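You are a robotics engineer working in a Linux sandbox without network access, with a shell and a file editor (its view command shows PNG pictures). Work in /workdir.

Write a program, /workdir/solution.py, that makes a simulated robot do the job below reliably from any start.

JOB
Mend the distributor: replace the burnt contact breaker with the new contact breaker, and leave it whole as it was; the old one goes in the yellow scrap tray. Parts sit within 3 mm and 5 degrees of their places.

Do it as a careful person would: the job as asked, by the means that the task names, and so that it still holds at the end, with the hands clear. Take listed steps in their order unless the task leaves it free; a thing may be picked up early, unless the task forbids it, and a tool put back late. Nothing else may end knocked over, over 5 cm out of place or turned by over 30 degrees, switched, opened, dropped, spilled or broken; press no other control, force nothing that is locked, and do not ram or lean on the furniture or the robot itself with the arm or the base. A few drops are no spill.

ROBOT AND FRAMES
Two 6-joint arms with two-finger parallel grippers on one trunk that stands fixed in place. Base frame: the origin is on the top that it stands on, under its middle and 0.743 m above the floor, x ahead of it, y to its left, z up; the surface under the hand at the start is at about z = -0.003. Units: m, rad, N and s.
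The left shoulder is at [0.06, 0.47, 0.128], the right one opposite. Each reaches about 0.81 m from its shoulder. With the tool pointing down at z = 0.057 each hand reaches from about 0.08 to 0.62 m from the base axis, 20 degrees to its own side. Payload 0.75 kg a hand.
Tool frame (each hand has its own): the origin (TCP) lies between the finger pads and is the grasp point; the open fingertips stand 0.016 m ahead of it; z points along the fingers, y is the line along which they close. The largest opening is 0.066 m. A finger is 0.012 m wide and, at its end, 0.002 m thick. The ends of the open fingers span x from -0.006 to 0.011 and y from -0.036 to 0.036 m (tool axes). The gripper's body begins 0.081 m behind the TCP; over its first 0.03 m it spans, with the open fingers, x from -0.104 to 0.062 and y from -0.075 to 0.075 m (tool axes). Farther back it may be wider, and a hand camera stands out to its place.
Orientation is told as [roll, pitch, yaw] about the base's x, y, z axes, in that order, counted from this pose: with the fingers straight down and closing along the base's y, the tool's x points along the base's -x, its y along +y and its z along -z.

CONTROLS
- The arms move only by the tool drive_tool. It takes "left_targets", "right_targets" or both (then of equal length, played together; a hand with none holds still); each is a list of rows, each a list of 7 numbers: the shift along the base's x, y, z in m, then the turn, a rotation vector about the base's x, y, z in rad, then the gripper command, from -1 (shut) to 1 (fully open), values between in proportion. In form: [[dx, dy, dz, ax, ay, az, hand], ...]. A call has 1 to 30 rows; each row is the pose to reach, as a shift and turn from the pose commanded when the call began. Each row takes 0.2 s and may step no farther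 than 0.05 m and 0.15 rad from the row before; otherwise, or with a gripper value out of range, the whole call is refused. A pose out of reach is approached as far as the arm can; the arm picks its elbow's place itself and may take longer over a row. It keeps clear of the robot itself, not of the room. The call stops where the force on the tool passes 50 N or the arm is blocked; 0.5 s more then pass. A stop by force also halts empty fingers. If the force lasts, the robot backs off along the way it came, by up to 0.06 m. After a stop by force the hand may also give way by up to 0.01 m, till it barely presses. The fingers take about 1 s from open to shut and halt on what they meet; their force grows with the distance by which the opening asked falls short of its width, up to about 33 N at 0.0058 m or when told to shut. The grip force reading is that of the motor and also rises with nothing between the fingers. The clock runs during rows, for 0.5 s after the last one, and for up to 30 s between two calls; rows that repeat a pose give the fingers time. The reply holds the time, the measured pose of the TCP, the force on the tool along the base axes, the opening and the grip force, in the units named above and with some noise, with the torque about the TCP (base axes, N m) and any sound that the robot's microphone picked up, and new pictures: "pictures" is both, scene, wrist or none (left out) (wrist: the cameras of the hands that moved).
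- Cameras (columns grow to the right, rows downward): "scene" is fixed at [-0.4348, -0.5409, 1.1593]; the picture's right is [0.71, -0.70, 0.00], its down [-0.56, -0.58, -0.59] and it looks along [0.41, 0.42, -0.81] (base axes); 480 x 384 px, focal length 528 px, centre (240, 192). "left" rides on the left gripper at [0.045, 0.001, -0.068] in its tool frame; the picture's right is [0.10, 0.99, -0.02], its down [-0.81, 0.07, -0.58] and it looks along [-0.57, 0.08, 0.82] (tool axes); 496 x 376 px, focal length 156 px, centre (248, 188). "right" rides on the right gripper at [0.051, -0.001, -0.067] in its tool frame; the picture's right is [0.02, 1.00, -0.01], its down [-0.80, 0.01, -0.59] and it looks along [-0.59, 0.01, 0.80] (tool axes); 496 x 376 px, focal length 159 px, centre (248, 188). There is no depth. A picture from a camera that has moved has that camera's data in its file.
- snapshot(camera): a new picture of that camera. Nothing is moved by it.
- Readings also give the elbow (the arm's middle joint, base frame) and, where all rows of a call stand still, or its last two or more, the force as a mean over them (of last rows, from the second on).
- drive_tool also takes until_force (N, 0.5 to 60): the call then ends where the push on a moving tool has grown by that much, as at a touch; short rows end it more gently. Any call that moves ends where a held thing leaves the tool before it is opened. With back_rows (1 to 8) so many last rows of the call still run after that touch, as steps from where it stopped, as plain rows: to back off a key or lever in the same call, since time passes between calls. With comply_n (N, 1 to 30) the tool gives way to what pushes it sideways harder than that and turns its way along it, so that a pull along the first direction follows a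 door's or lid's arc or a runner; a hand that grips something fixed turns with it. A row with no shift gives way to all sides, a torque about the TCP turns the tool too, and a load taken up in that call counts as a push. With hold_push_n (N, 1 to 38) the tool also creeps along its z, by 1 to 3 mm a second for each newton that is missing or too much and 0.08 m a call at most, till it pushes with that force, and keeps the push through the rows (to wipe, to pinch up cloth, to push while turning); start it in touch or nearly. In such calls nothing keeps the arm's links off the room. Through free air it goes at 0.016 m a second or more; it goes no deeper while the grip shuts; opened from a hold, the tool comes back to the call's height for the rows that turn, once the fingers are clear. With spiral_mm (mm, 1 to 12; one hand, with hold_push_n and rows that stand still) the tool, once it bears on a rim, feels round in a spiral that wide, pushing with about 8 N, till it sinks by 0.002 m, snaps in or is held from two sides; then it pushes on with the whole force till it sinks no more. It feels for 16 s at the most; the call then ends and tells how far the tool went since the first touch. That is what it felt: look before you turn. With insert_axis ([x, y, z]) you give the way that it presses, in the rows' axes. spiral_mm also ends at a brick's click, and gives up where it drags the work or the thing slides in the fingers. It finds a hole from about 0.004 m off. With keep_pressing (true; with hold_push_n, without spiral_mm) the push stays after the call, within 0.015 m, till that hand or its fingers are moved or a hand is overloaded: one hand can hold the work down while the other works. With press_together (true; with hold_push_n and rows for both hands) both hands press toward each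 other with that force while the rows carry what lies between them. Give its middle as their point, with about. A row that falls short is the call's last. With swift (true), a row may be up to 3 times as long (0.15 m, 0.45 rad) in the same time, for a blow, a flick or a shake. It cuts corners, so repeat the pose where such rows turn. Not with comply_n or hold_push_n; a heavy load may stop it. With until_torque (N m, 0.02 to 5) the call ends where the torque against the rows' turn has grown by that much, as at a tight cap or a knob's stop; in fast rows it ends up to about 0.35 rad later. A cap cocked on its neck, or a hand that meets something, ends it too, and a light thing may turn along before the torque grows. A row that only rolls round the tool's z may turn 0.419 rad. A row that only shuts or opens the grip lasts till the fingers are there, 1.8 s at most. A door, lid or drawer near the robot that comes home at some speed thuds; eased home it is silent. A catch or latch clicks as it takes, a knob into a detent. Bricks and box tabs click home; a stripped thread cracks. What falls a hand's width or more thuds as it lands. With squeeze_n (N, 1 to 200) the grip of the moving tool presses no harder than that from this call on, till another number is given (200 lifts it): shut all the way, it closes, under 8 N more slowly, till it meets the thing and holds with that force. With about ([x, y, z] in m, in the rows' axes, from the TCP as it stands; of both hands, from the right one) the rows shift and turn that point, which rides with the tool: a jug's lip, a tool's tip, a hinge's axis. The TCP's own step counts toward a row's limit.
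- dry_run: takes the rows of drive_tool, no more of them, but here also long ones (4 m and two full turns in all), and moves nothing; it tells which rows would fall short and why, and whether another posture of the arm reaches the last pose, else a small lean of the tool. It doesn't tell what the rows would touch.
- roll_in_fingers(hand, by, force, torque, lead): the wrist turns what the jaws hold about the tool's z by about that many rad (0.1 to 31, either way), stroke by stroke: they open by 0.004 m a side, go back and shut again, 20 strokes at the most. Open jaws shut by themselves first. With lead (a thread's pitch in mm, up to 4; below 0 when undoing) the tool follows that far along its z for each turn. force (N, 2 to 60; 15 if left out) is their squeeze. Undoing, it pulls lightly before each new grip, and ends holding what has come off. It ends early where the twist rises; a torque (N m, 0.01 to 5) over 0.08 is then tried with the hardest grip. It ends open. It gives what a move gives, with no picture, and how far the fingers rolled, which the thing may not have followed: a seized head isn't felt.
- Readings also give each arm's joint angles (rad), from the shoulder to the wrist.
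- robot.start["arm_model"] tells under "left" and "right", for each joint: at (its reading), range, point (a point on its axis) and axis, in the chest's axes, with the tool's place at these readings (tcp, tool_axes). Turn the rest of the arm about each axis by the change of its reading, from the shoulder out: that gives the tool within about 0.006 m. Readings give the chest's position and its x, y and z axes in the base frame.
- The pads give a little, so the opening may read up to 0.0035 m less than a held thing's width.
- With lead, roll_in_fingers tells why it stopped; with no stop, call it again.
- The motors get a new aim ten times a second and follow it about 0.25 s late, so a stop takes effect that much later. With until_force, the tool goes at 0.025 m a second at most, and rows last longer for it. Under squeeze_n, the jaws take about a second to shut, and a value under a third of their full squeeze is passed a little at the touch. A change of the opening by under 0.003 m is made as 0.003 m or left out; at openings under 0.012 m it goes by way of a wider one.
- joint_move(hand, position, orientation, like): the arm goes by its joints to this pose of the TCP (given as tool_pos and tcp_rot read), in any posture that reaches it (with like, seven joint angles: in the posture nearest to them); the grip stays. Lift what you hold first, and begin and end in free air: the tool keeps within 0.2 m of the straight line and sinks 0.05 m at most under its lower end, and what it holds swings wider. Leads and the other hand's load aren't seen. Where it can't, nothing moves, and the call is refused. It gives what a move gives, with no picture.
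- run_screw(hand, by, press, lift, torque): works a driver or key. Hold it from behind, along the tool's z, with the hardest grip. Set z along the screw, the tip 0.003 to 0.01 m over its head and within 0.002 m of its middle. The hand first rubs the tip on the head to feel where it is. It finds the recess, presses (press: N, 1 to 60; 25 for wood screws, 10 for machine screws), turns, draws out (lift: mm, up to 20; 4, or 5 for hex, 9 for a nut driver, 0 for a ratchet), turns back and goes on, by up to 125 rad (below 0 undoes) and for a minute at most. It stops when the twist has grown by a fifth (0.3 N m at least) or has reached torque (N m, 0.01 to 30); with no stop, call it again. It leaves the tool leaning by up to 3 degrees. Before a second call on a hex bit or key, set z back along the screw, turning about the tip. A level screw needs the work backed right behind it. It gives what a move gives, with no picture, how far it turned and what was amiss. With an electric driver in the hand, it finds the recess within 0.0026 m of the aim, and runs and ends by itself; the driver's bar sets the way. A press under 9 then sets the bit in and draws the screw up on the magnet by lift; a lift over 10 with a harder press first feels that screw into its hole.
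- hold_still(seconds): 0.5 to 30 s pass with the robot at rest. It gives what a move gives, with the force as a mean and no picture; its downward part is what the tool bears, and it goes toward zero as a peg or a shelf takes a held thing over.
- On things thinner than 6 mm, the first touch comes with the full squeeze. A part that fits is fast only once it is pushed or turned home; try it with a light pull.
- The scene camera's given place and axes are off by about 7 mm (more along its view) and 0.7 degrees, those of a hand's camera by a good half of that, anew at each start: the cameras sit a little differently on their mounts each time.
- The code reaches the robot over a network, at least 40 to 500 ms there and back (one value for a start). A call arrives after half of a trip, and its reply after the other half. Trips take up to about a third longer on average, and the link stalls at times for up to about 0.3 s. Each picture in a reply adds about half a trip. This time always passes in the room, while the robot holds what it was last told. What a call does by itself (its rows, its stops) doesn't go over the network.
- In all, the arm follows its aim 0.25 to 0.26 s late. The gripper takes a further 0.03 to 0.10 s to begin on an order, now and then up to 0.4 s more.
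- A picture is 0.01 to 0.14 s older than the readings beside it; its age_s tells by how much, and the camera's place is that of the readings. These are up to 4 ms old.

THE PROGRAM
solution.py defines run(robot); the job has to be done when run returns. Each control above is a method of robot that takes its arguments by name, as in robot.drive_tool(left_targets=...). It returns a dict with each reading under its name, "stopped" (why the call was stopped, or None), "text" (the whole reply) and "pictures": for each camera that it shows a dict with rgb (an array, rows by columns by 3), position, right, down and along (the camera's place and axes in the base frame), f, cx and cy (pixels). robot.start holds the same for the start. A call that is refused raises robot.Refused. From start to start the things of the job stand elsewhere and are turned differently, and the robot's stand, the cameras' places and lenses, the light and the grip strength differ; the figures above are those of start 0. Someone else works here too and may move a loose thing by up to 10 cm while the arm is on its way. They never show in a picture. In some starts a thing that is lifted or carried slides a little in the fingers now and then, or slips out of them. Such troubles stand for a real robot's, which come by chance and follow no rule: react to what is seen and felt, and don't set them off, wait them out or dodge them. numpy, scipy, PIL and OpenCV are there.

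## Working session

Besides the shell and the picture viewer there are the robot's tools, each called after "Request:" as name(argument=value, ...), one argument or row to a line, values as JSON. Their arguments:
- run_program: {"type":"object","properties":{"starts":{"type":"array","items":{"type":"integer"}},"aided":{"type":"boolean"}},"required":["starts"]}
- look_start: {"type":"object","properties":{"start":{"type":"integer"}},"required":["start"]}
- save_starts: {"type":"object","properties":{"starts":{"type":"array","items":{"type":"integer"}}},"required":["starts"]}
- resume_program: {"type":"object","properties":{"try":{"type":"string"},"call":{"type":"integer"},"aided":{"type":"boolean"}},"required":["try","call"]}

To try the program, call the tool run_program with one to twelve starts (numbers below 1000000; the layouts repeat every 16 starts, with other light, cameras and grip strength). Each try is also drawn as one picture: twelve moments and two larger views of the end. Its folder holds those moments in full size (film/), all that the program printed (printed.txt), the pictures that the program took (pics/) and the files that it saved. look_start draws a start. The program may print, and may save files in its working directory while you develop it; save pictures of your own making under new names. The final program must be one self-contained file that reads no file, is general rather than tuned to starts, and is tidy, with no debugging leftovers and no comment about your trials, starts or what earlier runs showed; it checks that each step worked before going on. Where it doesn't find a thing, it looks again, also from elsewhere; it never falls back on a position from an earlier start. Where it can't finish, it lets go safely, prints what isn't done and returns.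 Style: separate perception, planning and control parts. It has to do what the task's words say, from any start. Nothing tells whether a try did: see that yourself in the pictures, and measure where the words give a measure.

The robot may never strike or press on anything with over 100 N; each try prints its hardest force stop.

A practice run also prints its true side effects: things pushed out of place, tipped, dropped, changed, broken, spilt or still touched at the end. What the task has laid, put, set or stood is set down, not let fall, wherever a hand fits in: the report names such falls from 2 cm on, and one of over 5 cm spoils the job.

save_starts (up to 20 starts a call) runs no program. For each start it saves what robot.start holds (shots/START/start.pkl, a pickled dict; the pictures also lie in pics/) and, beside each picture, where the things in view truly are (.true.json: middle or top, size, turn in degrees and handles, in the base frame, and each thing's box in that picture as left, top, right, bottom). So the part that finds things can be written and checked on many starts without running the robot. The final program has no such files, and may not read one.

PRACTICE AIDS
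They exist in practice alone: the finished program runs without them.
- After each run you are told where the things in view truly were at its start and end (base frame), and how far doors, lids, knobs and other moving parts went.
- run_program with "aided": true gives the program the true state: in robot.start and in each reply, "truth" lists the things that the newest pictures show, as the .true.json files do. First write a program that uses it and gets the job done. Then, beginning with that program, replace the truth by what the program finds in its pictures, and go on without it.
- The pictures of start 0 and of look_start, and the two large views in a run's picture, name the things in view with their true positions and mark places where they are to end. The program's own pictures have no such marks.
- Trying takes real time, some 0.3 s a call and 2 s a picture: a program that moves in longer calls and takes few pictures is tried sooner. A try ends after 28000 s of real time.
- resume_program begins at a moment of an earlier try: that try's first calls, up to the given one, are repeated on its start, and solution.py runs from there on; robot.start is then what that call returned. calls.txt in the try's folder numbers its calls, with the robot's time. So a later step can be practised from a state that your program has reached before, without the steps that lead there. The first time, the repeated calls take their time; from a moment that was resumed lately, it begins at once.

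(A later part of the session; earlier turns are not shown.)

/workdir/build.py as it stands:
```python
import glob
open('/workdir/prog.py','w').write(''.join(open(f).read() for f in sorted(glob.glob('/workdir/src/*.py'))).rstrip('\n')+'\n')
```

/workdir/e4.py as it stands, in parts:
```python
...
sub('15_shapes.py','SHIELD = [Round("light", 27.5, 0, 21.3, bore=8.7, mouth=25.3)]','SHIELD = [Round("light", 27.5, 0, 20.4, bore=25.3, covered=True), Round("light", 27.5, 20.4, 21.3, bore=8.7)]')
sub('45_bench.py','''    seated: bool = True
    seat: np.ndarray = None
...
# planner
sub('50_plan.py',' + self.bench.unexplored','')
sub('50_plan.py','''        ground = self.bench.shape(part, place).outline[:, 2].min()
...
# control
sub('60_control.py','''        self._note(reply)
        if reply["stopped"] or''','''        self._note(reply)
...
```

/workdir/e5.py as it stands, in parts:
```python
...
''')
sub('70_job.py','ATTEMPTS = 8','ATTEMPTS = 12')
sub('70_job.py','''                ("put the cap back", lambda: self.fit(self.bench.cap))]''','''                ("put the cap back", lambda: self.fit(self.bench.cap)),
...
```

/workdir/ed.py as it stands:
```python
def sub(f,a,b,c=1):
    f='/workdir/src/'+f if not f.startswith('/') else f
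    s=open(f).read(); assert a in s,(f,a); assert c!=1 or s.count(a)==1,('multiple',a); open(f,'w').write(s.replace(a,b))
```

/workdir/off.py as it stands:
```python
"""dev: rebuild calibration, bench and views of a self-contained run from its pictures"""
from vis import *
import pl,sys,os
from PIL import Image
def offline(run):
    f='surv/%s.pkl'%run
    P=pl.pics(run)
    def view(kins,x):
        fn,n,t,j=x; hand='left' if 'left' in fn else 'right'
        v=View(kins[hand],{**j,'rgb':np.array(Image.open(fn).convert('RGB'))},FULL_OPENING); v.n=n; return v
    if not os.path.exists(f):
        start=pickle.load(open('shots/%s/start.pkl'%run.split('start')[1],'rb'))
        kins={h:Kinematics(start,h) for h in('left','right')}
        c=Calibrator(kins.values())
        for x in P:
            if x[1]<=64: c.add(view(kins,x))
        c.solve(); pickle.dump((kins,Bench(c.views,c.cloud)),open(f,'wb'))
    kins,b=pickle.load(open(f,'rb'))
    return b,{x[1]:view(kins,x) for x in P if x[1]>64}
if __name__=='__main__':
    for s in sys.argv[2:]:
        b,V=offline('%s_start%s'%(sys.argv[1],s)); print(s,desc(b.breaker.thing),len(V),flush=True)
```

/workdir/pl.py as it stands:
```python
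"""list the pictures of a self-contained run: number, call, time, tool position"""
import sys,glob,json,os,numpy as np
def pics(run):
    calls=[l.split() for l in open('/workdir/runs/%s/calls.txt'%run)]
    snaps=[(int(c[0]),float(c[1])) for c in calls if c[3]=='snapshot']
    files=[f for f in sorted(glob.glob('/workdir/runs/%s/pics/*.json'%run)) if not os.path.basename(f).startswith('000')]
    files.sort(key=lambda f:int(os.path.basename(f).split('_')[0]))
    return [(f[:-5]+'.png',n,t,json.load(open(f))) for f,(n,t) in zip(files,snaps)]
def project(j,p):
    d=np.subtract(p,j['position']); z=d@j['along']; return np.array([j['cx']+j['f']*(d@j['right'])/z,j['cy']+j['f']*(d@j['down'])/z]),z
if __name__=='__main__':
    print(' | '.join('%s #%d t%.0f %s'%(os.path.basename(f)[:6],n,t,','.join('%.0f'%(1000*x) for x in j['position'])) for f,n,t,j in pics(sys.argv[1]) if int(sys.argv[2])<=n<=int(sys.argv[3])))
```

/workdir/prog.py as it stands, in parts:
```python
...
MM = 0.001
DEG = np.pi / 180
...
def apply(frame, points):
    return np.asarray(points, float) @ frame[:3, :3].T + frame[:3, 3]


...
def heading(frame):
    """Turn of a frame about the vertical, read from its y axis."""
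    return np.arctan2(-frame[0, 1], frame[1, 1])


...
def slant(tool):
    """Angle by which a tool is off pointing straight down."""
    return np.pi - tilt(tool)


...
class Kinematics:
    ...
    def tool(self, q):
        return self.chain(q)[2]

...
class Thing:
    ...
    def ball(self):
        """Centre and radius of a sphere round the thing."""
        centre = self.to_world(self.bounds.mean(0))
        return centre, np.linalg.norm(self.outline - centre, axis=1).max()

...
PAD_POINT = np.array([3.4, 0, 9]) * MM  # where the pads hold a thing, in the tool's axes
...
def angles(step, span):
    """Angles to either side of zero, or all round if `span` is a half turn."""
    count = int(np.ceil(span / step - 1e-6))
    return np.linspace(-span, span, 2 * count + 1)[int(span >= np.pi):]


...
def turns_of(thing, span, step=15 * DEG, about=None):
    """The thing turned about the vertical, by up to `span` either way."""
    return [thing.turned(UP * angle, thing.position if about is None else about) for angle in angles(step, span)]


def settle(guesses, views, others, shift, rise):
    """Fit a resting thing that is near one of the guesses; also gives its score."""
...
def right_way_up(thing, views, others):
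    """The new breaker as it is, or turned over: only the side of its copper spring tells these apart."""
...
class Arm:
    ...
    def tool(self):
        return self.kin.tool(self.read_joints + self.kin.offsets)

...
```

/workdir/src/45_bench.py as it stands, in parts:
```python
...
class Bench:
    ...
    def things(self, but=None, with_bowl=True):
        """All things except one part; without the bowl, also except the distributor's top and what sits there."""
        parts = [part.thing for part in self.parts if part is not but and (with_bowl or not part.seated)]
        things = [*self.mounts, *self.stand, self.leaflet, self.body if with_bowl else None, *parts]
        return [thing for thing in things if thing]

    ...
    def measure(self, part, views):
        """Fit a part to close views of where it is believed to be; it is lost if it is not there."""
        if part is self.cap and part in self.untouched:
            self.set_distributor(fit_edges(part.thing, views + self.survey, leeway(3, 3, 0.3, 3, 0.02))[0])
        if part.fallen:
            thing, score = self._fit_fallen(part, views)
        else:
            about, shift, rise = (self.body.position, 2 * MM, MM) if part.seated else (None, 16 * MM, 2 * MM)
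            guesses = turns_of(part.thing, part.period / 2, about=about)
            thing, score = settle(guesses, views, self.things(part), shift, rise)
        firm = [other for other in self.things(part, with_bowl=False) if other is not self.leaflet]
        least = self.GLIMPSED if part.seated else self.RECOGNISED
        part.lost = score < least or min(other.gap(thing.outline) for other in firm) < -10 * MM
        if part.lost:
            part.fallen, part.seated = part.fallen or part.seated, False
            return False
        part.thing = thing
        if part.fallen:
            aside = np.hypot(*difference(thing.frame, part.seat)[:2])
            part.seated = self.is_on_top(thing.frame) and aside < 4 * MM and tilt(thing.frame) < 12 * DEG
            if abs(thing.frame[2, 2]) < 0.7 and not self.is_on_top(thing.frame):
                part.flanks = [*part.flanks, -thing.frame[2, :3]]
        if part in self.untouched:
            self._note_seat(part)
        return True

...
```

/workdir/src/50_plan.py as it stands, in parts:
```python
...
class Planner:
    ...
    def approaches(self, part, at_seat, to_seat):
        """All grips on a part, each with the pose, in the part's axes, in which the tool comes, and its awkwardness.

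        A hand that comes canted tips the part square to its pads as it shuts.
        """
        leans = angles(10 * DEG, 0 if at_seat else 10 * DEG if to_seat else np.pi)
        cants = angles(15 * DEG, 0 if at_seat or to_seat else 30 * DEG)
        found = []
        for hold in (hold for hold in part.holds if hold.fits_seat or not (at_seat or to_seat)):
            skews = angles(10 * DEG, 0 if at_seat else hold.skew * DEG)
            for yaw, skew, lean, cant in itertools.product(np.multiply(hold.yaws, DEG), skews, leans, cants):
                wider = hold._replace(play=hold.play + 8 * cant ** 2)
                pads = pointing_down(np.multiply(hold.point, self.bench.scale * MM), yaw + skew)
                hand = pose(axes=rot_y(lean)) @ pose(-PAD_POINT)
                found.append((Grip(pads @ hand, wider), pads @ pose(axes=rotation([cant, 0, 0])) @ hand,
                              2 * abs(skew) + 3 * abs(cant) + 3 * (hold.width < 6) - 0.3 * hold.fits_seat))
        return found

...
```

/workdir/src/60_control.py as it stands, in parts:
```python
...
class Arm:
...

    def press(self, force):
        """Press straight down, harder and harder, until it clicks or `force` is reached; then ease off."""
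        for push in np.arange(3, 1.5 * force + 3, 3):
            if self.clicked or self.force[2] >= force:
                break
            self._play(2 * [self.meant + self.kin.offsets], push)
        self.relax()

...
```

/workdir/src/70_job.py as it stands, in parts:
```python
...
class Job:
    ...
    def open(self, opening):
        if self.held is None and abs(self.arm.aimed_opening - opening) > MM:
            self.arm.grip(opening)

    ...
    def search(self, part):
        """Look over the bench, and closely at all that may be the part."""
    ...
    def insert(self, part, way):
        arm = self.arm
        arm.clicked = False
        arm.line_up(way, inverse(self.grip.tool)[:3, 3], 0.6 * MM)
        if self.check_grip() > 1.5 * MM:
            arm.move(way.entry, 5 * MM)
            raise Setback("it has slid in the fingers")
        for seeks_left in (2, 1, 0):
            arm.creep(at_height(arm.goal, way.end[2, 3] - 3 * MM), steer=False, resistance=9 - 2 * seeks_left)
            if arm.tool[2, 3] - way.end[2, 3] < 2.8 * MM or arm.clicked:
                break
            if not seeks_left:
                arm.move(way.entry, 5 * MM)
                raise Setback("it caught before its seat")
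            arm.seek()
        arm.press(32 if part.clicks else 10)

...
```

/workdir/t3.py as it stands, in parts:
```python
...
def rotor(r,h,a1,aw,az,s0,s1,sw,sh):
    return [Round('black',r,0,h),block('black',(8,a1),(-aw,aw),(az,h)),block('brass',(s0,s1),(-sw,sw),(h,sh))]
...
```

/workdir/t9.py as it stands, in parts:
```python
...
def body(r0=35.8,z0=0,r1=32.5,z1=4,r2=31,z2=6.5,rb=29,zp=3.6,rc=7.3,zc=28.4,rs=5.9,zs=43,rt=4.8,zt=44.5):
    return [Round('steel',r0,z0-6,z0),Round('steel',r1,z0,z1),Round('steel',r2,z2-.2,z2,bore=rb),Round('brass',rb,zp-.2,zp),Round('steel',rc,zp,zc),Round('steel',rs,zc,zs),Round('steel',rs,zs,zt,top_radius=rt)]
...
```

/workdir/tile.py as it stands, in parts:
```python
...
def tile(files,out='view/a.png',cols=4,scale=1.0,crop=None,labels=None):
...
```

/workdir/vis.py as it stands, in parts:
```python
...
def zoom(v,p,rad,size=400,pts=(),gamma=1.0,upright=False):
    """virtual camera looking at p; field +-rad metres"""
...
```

View /workdir/view/a.png

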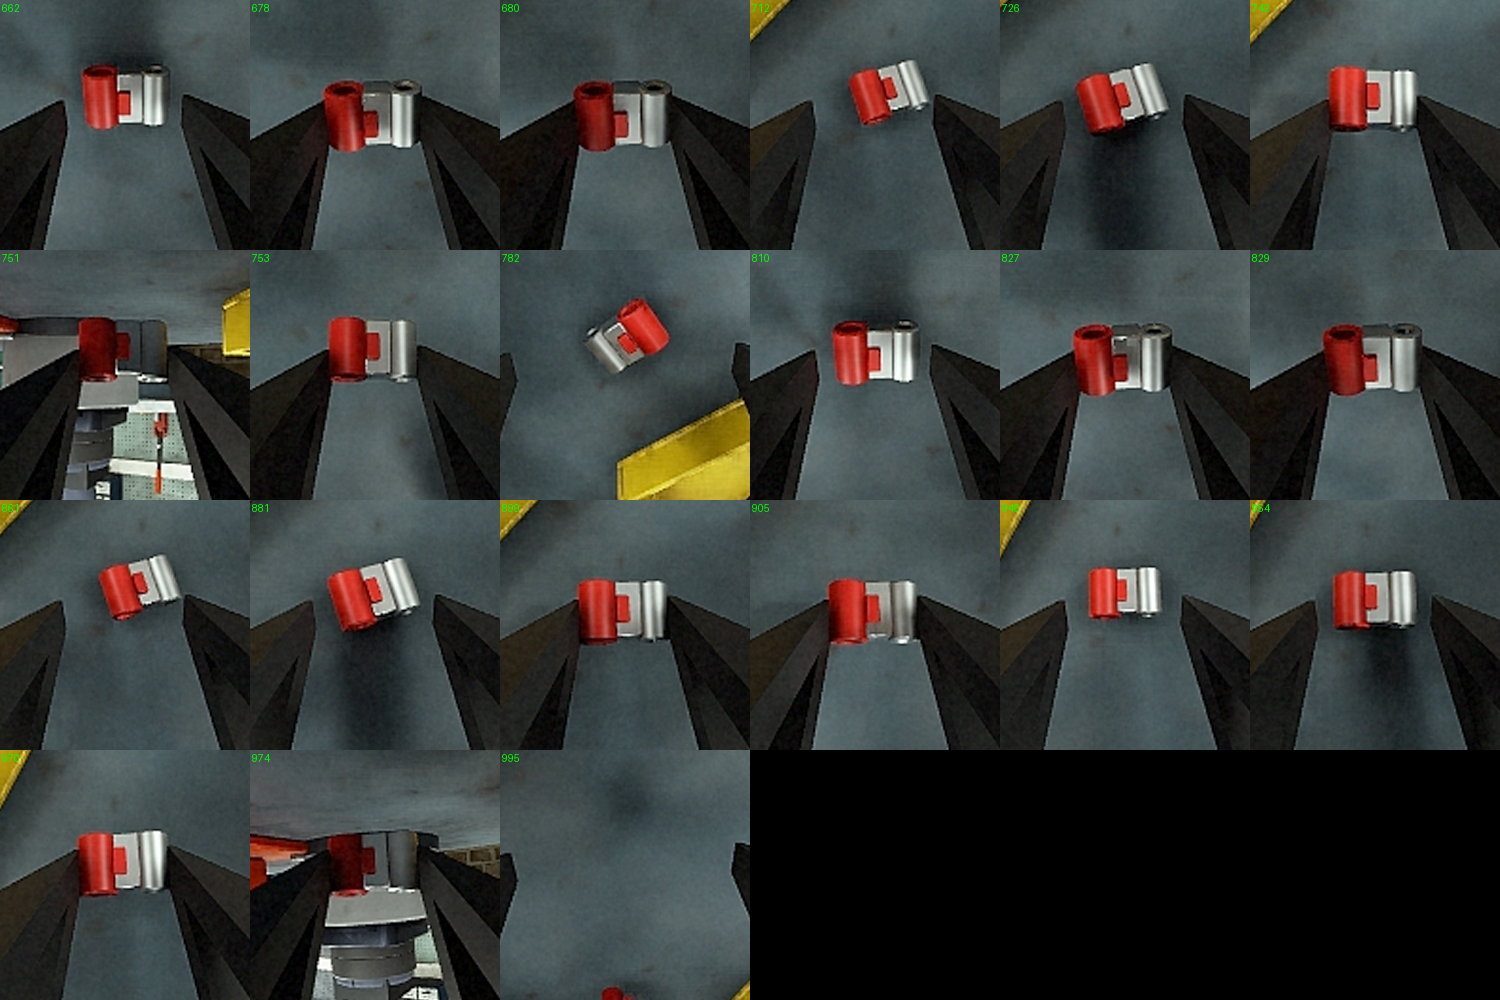

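```bash
cd /workdir && python - <<'E'
from ed import sub
sub('45_bench.py','''            about, shift, rise = (self.body.position, 2 * MM, MM) if part.seated else (None, 16 * MM, 2 * MM)
            guesses = turns_of(part.thing, part.period / 2, about=about)
            thing, score = settle(guesses, views, self.things(part), shift, rise)
''','''            astray = max(16 * MM, part.thing.ball[1] / 2)
            about, shift, rise = (self.body.position, 2 * MM, MM) if part.seated else (None, astray, 2 * MM)
            guesses = turns_of(part.thing, part.period / 2, about=about)
            thing, score = settle(guesses, views, self.things(part), shift, rise)
''')
sub('45_bench.py','''        part.thing = thing
        if part.fallen:
''','''        if part is self.breaker and (part.fallen or not part.seated):
            thing = right_way_up(thing, views, self.things(part))
        part.thing, part.fallen = thing, part.fallen or thing.frame[2, 2] < 0
        if part.fallen:
''')
sub('50_plan.py','''        leans = angles(10 * DEG, 0 if at_seat else 10 * DEG if to_seat else np.pi)
''','''        any_lean = np.r_[angles(10 * DEG, np.pi), angles(90 * DEG, np.pi) - 45 * DEG]
        leans = [0] if at_seat else angles(10 * DEG, 10 * DEG) if to_seat else any_lean
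''')
E
python build.py; grep -H -A1 "fallen dust shield" runs/*/out.txt | grep "measure dust shield True" | cut -c6-170; echo; grep -H "sits_right dust" runs/0{29,30,36}*/out.txt | cut -c6-190
```

```text
029_start16/out.txt-#537   measure dust shield True [108.61  64.67  88.17] yaw -89.4 tilt 0.7 TRUE [114.00  64.00  88.00] yaw -71.0 tilt 0
029_start16/out.txt-#549   measure dust shield True [108.46  64.56  88.23] yaw -89.4 tilt 1.1 TRUE [114.00  64.00  88.00] yaw -71.0 tilt 0
029_start16/out.txt-#1096   measure dust shield True [ 21.94 264.21  -2.84] yaw -90.0 tilt 0.0 TRUE [ 28.00 264.00  -3.00] yaw -72.0 tilt 0
029_start16/out.txt-#1200   measure dust shield True [ 22.24 250.31  -2.74] yaw -89.6 tilt 0.0 TRUE [ 29.00 250.00  -3.00] yaw -70.0 tilt 0
029_start16/out.txt-#1210   measure dust shield True [ 22.35 250.43  -2.77] yaw -89.6 tilt 0.0 TRUE [ 29.00 250.00  -3.00] yaw -70.0 tilt 0
029_start18/out.txt-#647   measure dust shield True [ 47.88 281.21  -6.20] yaw -90.0 tilt 0.0 TRUE [ 45.00 281.00  -7.00] yaw -103.0 tilt 0
029_start18/out.txt-#655   measure dust shield True [ 47.73 281.23  -6.40] yaw -90.0 tilt 0.0 TRUE [ 45.00 281.00  -7.00] yaw -103.0 tilt 0
030_start19/out.txt-#777   measure dust shield True [121.10 -26.84 100.26] yaw -90.2 tilt 7.2 TRUE [119.00 -29.00  95.00] yaw -117.0 tilt 8
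030_start19/out.txt-#786   measure dust shield True [121.52 -26.76 100.41] yaw -90.5 tilt 8.2 TRUE [119.00 -29.00  95.00] yaw -117.0 tilt 8
030_start21/out.txt-#447   measure dust shield True [ 82.62 168.39  -0.30] yaw -85.9 tilt 0.0 TRUE [ 78.00 167.00  -1.00] yaw -86.0 tilt 0
030_start21/out.txt-#457   measure dust shield True [ 82.50 168.49  -0.24] yaw -85.9 tilt 0.0 TRUE [ 78.00 167.00  -1.00] yaw -86.0 tilt 0
030_start21/out.txt-#701   measure dust shield True [ 56.27 270.24  -0.34] yaw -90.0 tilt 0.0 TRUE [ 52.00 269.00  -1.00] yaw -91.0 tilt 0
036_start122/out.txt-#675   measure dust shield True [ 56.89 233.29  -4.33] yaw -106.0 tilt 0.0 TRUE [ 66.00 231.00  -4.00] yaw -102.0 tilt 0
036_start122/out.txt-#688   measure dust shield True [ 56.71 233.51  -4.21] yaw -106.0 tilt 0.0 TRUE [ 66.00 231.00  -4.00] yaw -102.0 tilt 0
036_start123/out.txt-#328   measure dust shield True [ 81.44 182.72  -8.78] yaw -81.0 tilt 0.0 TRUE [ 73.00 183.00  -9.00] yaw -78.0 tilt 0
036_start123/out.txt-#343   measure dust shield True [ 81.51 182.75  -8.63] yaw -81.0 tilt 0.0 TRUE [ 73.00 183.00  -9.00] yaw -78.0 tilt 0
036_start123/out.txt-#606   measure dust shield True [ 24.54 267.97  -8.62] yaw -90.0 tilt 0.0 TRUE [ 15.00 268.00  -9.00] yaw -86.0 tilt 0
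036_start129/out.txt-#322   measure dust shield True [155.01  26.57  94.09] yaw -90.5 tilt 0.5 TRUE [149.00  27.00  93.00] yaw -58.0 tilt 0
036_start129/out.txt-#334   measure dust shield True [155.04  26.40  94.17] yaw -90.5 tilt 0.3 TRUE [149.00  27.00  93.00] yaw -58.0 tilt 0
036_start132/out.txt-#992   measure dust shield True [ 46.36 161.50   1.71] yaw -105.0 tilt 0.0 TRUE [ 49.00 160.00   0.00] yaw -87.0 tilt 0
036_start132/out.txt-#1005   measure dust shield True [ 46.22 161.36   1.63] yaw -105.0 tilt 0.0 TRUE [ 49.00 160.00   0.00] yaw -87.0 tilt 0

029_start16/out.txt:#1284   sits_right dust shield True [-0.02 -0.81 -0.11] [-0.44  0.84  0.00] TRUE [114.00  64.00  88.00] yaw -70.0 tilt 0
030_start19/out.txt:#862   sits_right dust shield True [-0.03  0.46 -0.23] [0.11 0.40 0.00] TRUE [120.00 -27.00  96.00] yaw -116.0 tilt 0
030_start21/out.txt:#784   sits_right dust shield True [-0.41 -0.01  0.25] [-0.57  0.70  0.00] TRUE [135.00  11.00 103.00] yaw -87.0 tilt 0
036_start122/out.txt:#761   sits_right dust shield True [-0.05  0.13 -0.15] [-0.59  1.22  0.00] TRUE [117.00  23.00  90.00] yaw -87.0 tilt 0
036_start123/out.txt:#676   sits_right dust shield True [ 0.38 -0.38 -0.23] [-0.51  0.62 -0.00] TRUE [121.00  76.00  87.00] yaw -84.0 tilt 0
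036_start125/out.txt:#704   sits_right dust shield True [-0.46 -0.02  0.10] [0.18 0.30 0.00] TRUE [143.00  70.00  86.00] yaw -94.0 tilt 0
036_start126/out.txt:#642   sits_right dust shield False [3.86 0.21 5.66] [ 0.20 -0.76  0.01] TRUE [127.00  40.00  94.00] yaw -91.0 tilt 1
036_start126/out.txt:#726   sits_right dust shield True [-0.33  0.09  0.30] [0.11 0.65 0.00] TRUE [123.00  40.00  89.00] yaw -91.0 tilt 0
036_start132/out.txt:#1091   sits_right dust shield True [-0.12 -0.49 -0.01] [-0.08  0.43 -0.00] TRUE [114.00  22.00 105.00] yaw -74.0 tilt 0
```

```bash
cd /workdir && cat > t84.py <<'E'
from off import *
b,V=offline('038_start204')
I=[];L=[]
for n,v in V.items():
    if 1315<n<1510:
        print(n,v.tool[:3,3]/MM,'slant %.0f'%(slant(v.tool)/DEG),'yaw %.0f'%(heading(v.tool)/DEG),np.round(v.read_joints,2))
        I.append(zoom(v,apply(v.tool,PAD_POINT) if n<1460 else b.rotor.seat[:3,3],0.04,300,[],0.7,False)); L.append(str(n))
tile(I,cols=5,labels=L); print(b.rotor.seat[:3,3]/MM)
E
python t84.py; awk '$1>=1345 && $1<=1468 {printf "%s:%.1f ", $1, $2-p} {p=$2}' runs/038_start204/calls.txt
```

```text
1317 [131.97 182.95  39.20] slant 0 yaw -150 [-1.35  0.21  2.05  0.04  0.89  1.26]
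1323 [132.27 181.51  28.21] slant 0 yaw -150 [-1.35  0.24  2.05  0.04  0.85  1.26]
1342 [132.78 183.63  25.83] slant 0 yaw -150 [-1.35  0.24  2.06  0.05  0.84  1.26]
1346 [ 87.42  61.75 157.10] slant 1 yaw -86 [-1.53  0.38  1.38  0.05  1.37 -0.04]
1352 [ 86.50  61.66 141.80] slant 0 yaw -86 [-1.53  0.39  1.41  0.05  1.33 -0.04]
1371 [ 86.87  61.31 124.04] slant 1 yaw -86 [-1.53  0.41  1.45  0.05  1.27 -0.04]
1382 [ 87.28  59.72 159.26] slant 2 yaw -87 [-1.53  0.38  1.38  0.06  1.36 -0.04]
1392 [ 86.85  61.86 137.62] slant 1 yaw -87 [-1.53  0.39  1.43  0.05  1.31 -0.03]
1406 [ 86.84  61.13 123.94] slant 1 yaw -87 [-1.53  0.40  1.46  0.05  1.26 -0.03]
1417 [ 85.91  60.84 158.20] slant 1 yaw -88 [-1.53  0.38  1.38  0.05  1.37 -0.01]
1434 [ 86.72  61.73 136.64] slant 1 yaw -88 [-1.53  0.39  1.44  0.05  1.30 -0.01]
1468 [ 53.41  38.73 165.46] slant 0 yaw 31 [-1.61  0.45  1.25  0.04  1.44 -2.16]
1470 [ 88.94  57.93 162.80] slant 0 yaw -90 [-1.52  0.40  1.34  0.04  1.41  0.03]
1472 [122.69  37.65 165.02] slant 0 yaw 150 [-1.45  0.47  1.22  0.04  1.44  2.20]
1501 [124.64  37.40 166.62] slant 0 yaw 150 [-1.45  0.47  1.21  0.05  1.45  2.20]
1503 [ 89.15  58.60 163.58] slant 1 yaw -120 [-1.53  0.40  1.34  0.05  1.41  0.55]
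1506 [ 54.20  38.29 165.46] slant 0 yaw 30 [-1.61  0.46  1.24  0.05  1.44 -2.15]
1509 [ 15.70 234.12 104.46] slant 0 yaw 30 [-1.78 -0.10  2.12  0.05  1.12 -2.32]
[ 87.53  64.52 111.10]
1345:1.6 1346:0.1 1347:1.5 1348:1.1 1349:1.1 1350:1.0 1351:1.0 1352:0.2 1353:1.3 1354:1.0 1355:1.0 1356:1.1 1357:1.0 1358:1.1 1359:1.0 1360:1.1 1361:1.0 1362:1.1 1363:1.0 1364:1.1 1365:1.0 1366:1.1 1367:1.0 1368:1.1 1369:1.0 1370:1.4 1371:0.2 1372:2.2 1373:1.0 1374:1.1 1375:1.0 1376:1.1 1377:1.0 1378:1.0 1379:1.1 1380:1.0 1381:1.3 1382:0.1 1383:1.4 1384:1.0 1385:1.1 1386:1.0 1387:1.1 1388:1.1 1389:1.0 1390:1.1 1391:1.0 1392:0.2 1393:1.3 1394:1.0 1395:1.1 1396:1.1 1397:1.1 1398:1.0 1399:1.1 1400:1.0 1401:1.1 1402:1.1 1403:1.0 1404:1.0 1405:1.1 1406:0.2 1407:1.7 1408:1.0 1409:1.1 1410:1.0 1411:1.1 1412:1.0 1413:1.0 1414:1.1 1415:1.0 1416:1.3 1417:0.1 1418:1.4 1419:1.1 1420:1.0 1421:1.1 1422:1.0 1423:1.1 1424:1.0 1425:1.1 1426:1.1 1427:1.4 1428:1.0 1429:1.1 1430:1.0 1431:1.1 1432:1.0 1433:1.1 1434:0.1 1435:1.3 1436:1.1 1437:1.1 1438:1.0 1439:1.1 1440:1.0 1441:1.1 1442:1.0 1443:1.1 1444:1.0 1445:1.1 1446:1.1 1447:1.0 1448:1.1 1449:1.0 1450:1.5 1451:1.0 1452:1.0 1453:1.1 1454:1.1 1455:1.0 1456:1.1 1457:1.1 1458:1.0 1459:1.1 1460:1.4 1461:1.0 1462:1.1 1463:1.0 1464:1.1 1465:1.0 1466:5.5 1467:1.6 1468:0.1 
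```

View /workdir/view/a.png

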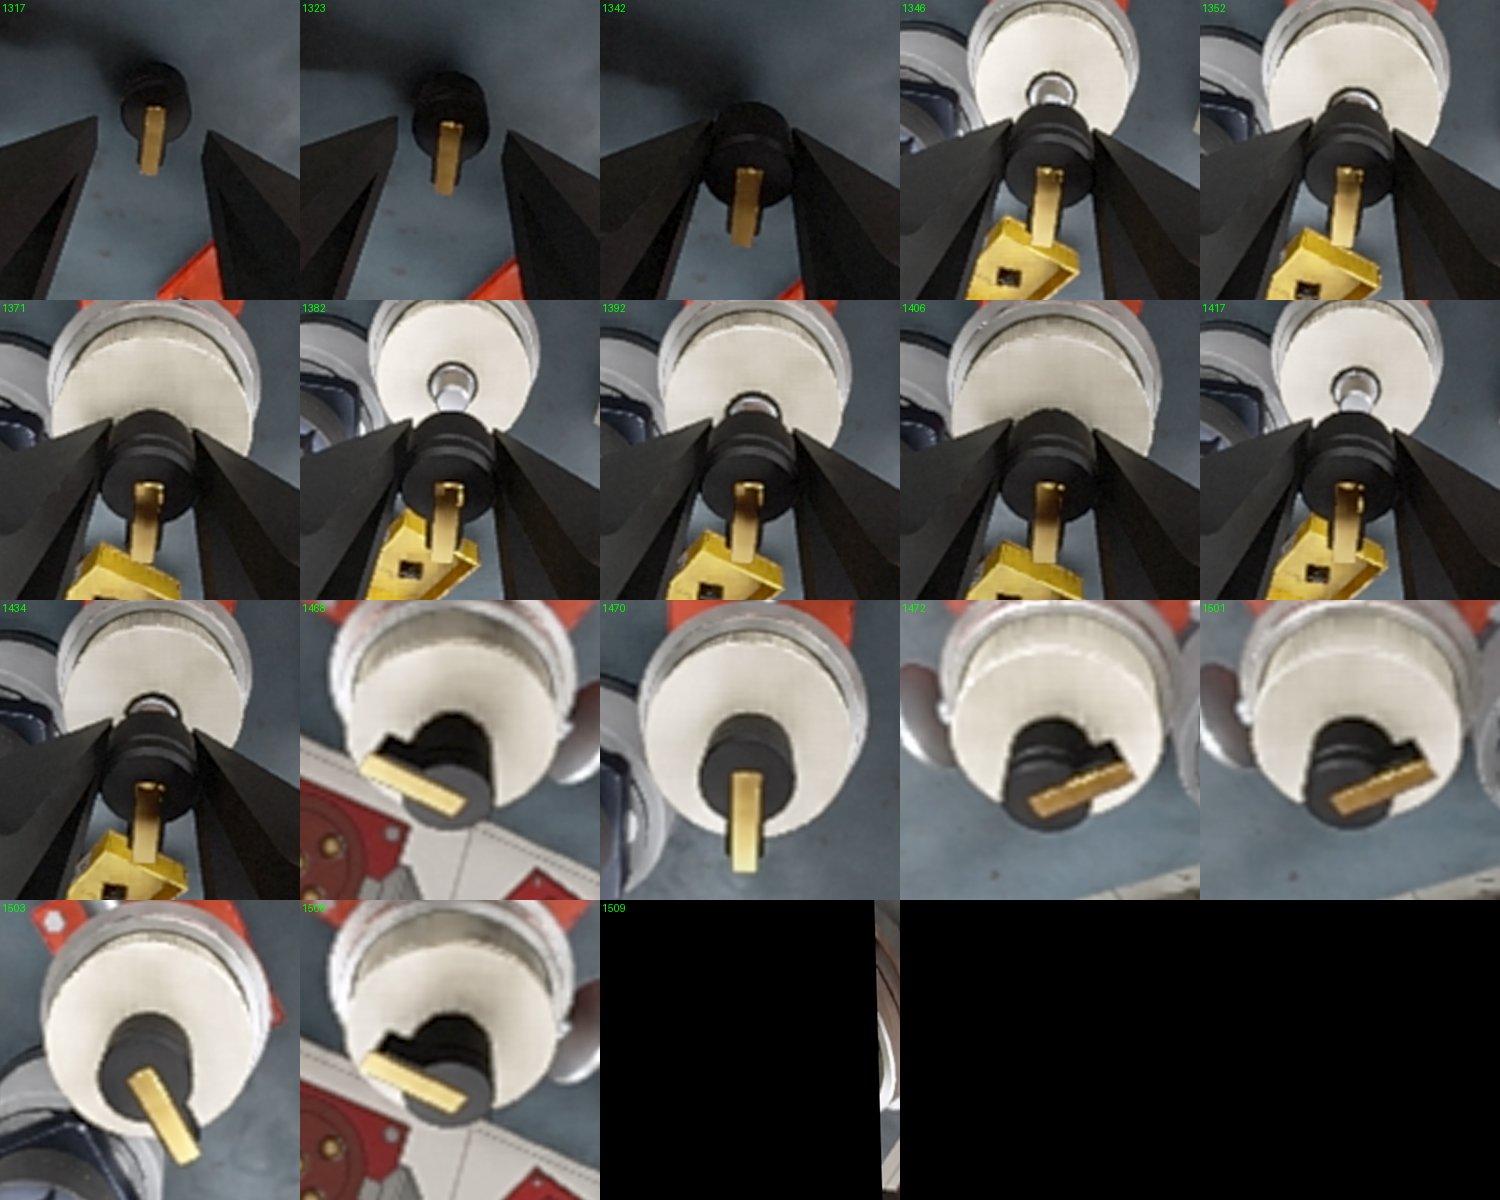

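```bash
cd /workdir && python - <<'E'
from ed import sub
sub('60_control.py','''    def press(self, force):
        """Press straight down, harder and harder, until it clicks or `force` is reached; then ease off."""
        for push in np.arange(3, 1.5 * force + 3, 3):
            if self.clicked or self.force[2] >= force:
''','''    def press(self, force, depth=np.inf):
        """Press straight down, harder and harder, until it clicks or `force` or `depth` is reached; then ease off."""
        lowest = self.tool[2, 3] - depth
        for push in np.arange(3, 1.5 * force + 3, 3):
            if self.clicked or self.force[2] >= force or self.tool[2, 3] < lowest:
''')
sub('70_job.py','arm.press(32 if part.clicks else 10)','arm.press(32 if part.clicks else 10, depth=3 * MM)')
E
python build.py
python - <<'E'
import glob,re,numpy as np,collections
R=collections.defaultdict(list)
for f in sorted(glob.glob('/workdir/runs/0[234]*/out.txt')):
    L=open(f).read().split('\n')
    for a,b in zip(L,L[1:]):
        m=re.search(r'fallen (.*) \d views \[(.*?)\].*c \[(.*?)\] score (\S+)',a); t=re.search(r'measure .* (True|False) .*TRUE \[(.*?)\]',b)
        if m and t:
            c=np.array(m.group(3).split(),float); tr=np.array(t.group(2).split(),float)
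            R[m.group(1),'near truth' if np.hypot(*(c-tr)[:2])<14 else 'far'].append(float(m.group(4)))
        m=re.search(r'settle \d+ views \[(.*?)\].*score (\S+)',a); t=re.search(r'measure (.*) (True|False) .*TRUE \[(.*?)\]',b)
        if m and t:
            c=np.array(m.group(1).split(),float); tr=np.array(t.group(3).split(),float)
            R[t.group(1),'settle '+('seated ' if c[2]>60 else 'loose ')+('near' if np.hypot(*(c-tr)[:2])<14 else 'far')].append(float(m.group(2)))
for k in sorted(R):
    v=sorted(R[k]); print(k,len(v),v[:8] if 'near' in k[1] else v[-14:])
E
```

```text
('burnt breaker', 'far') 12 [-2.08, -1.81, -0.5, -0.41, -0.34, -0.28, -0.12, 0.0, 0.08, 0.13, 0.56, 0.57]
('burnt breaker', 'near truth') 12 [1.27, 1.27, 1.3, 1.6, 1.66, 1.67, 1.69, 1.75]
('burnt breaker', 'settle loose near') 88 [1.37, 1.37, 1.44, 1.5, 1.5, 1.51, 1.52, 1.53]
('burnt breaker', 'settle seated near') 52 [1.44, 1.51, 1.53, 1.55, 1.56, 1.56, 1.6, 1.6]
('cap', 'far') 13 [-2.74, -2.44, -2.04, -2.0, -1.62, -1.51, -1.31, -1.23, -1.19, -0.99, -0.98, 0.22, 0.29]
('cap', 'near truth') 35 [2.15, 2.16, 2.17, 2.23, 2.23, 2.29, 2.29, 2.29]
('cap', 'settle loose far') 4 [-0.49, -0.27, 0.22, 0.66]
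('cap', 'settle loose near') 40 [1.07, 2.23, 2.25, 2.34, 2.38, 2.4, 2.41, 2.41]
('cap', 'settle seated near') 94 [1.99, 2.01, 2.02, 2.07, 2.08, 2.11, 2.11, 2.15]
('dust shield', 'far') 6 [-1.72, -1.57, -1.1, -0.98, -0.57, 0.77]
('dust shield', 'near truth') 21 [2.26, 2.45, 2.52, 2.53, 2.88, 2.89, 3.0, 3.0]
('dust shield', 'settle loose far') 1 [0.02]
('dust shield', 'settle loose near') 42 [2.63, 3.01, 3.01, 3.02, 3.03, 3.04, 3.09, 3.11]
('dust shield', 'settle seated near') 94 [2.0, 2.35, 2.49, 2.49, 2.51, 2.52, 2.52, 2.52]
('new breaker', 'far') 18 [-0.05, -0.0, 0.4, 0.45, 0.48, 0.63, 0.72, 0.9, 0.93, 0.95, 0.97, 1.15, 2.11, 2.16]
('new breaker', 'near truth') 23 [1.25, 1.3, 1.91, 1.92, 1.93, 1.96, 2.0, 2.0]
('new breaker', 'settle loose far') 2 [0.27, 0.36]
('new breaker', 'settle loose near') 72 [1.89, 1.91, 1.92, 1.95, 1.95, 1.96, 1.97, 2.0]
('new breaker', 'settle seated near') 40 [1.51, 1.66, 1.68, 1.7, 1.73, 1.75, 1.78, 1.8]
('rotor arm', 'far') 15 [-0.85, -0.72, -0.68, -0.67, -0.65, -0.59, -0.52, -0.34, -0.16, 0.2, 0.23, 0.31, 0.73, 0.8]
('rotor arm', 'near truth') 29 [1.26, 1.28, 2.03, 2.05, 2.06, 2.14, 2.14, 2.28]
('rotor arm', 'settle loose far') 4 [-0.08, 0.12, 1.68, 2.87]
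('rotor arm', 'settle loose near') 40 [2.3, 2.32, 2.36, 2.36, 2.38, 2.38, 2.39, 2.4]
('rotor arm', 'settle seated near') 99 [2.12, 2.14, 2.26, 2.39, 2.39, 2.39, 2.43, 2.44]
```

```bash
cd /workdir && grep -H -A1 -E "fallen (new breaker|rotor arm).*score 1\.(2|3)" runs/*/out.txt | cut -c6-200; grep -H -A1 -E "settle.*score 1.07" runs/0[234]*/out.txt | grep -B1 "measure cap" | cut -c6-200;  grep -H -A1 -E "settle.*score 1.68" runs/0[234]*/out.txt | grep -B1 "measure rotor" | cut -c6-200
```

```text
030_start19/out.txt:#475   fallen new breaker 4 views [108.37 -27.38  95.14] yaw -88.6 tilt 5.1 c [107.61 -26.86 103.74] score 1.25 cpu 36
030_start19/out.txt-#475   measure new breaker False [121.03 -25.96  95.49] yaw -89.7 tilt 0.0 TRUE [105.00 -28.00  96.00] yaw -88.0 tilt 0

030_start19/out.txt:#587   fallen new breaker 4 views [106.00 -28.68  95.82] yaw -86.6 tilt 5.2 c [106.69 -27.68 104.39] score 1.30 cpu 35
030_start19/out.txt-#587   measure new breaker True [106.00 -28.68  95.82] yaw -86.6 tilt 5.2 TRUE [105.00 -28.00  96.00] yaw -88.0 tilt 0

036_start123/out.txt:#790   fallen rotor arm 4 views [ 88.63 339.48   2.03] yaw 75.0 tilt 89.0 c [ 86.80 350.98   0.06] score 1.28 cpu 34
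036_start123/out.txt-#790   measure rotor arm False [ 86.00 342.00  -8.48] yaw -119.4 tilt 0.0 TRUE [ 77.00 352.00 -17.00] yaw 162.0 tilt 90

036_start123/out.txt:#900   fallen rotor arm 4 views [ 88.62 339.56   2.15] yaw 74.9 tilt 89.0 c [ 86.77 351.07   0.27] score 1.26 cpu 30
036_start123/out.txt-#900   measure rotor arm False [ 86.00 342.00  -8.48] yaw -119.4 tilt 0.0 TRUE [ 77.00 352.00 -17.00] yaw 162.0 tilt 90
030_start25/out.txt:#663      settle 3 views [196.83 391.96  -4.44] yaw -54.6 tilt 0.0 score 1.07 cpu 0.8
030_start25/out.txt-#663   measure cap False [194.00 372.00  -4.79] yaw -90.0 tilt 0.0 TRUE [198.00 405.00  -5.00] yaw -16.0 tilt 0
025_start0/out.txt:#89      settle 3 views [148.05 185.54  -5.12] yaw -72.0 tilt 0.0 score 1.68 cpu 0.5
025_start0/out.txt-#89   measure rotor arm True [148.05 185.54  -5.12] yaw -72.0 tilt 0.0 TRUE [136.00 142.00  -3.00] yaw -74.0 tilt 0
```

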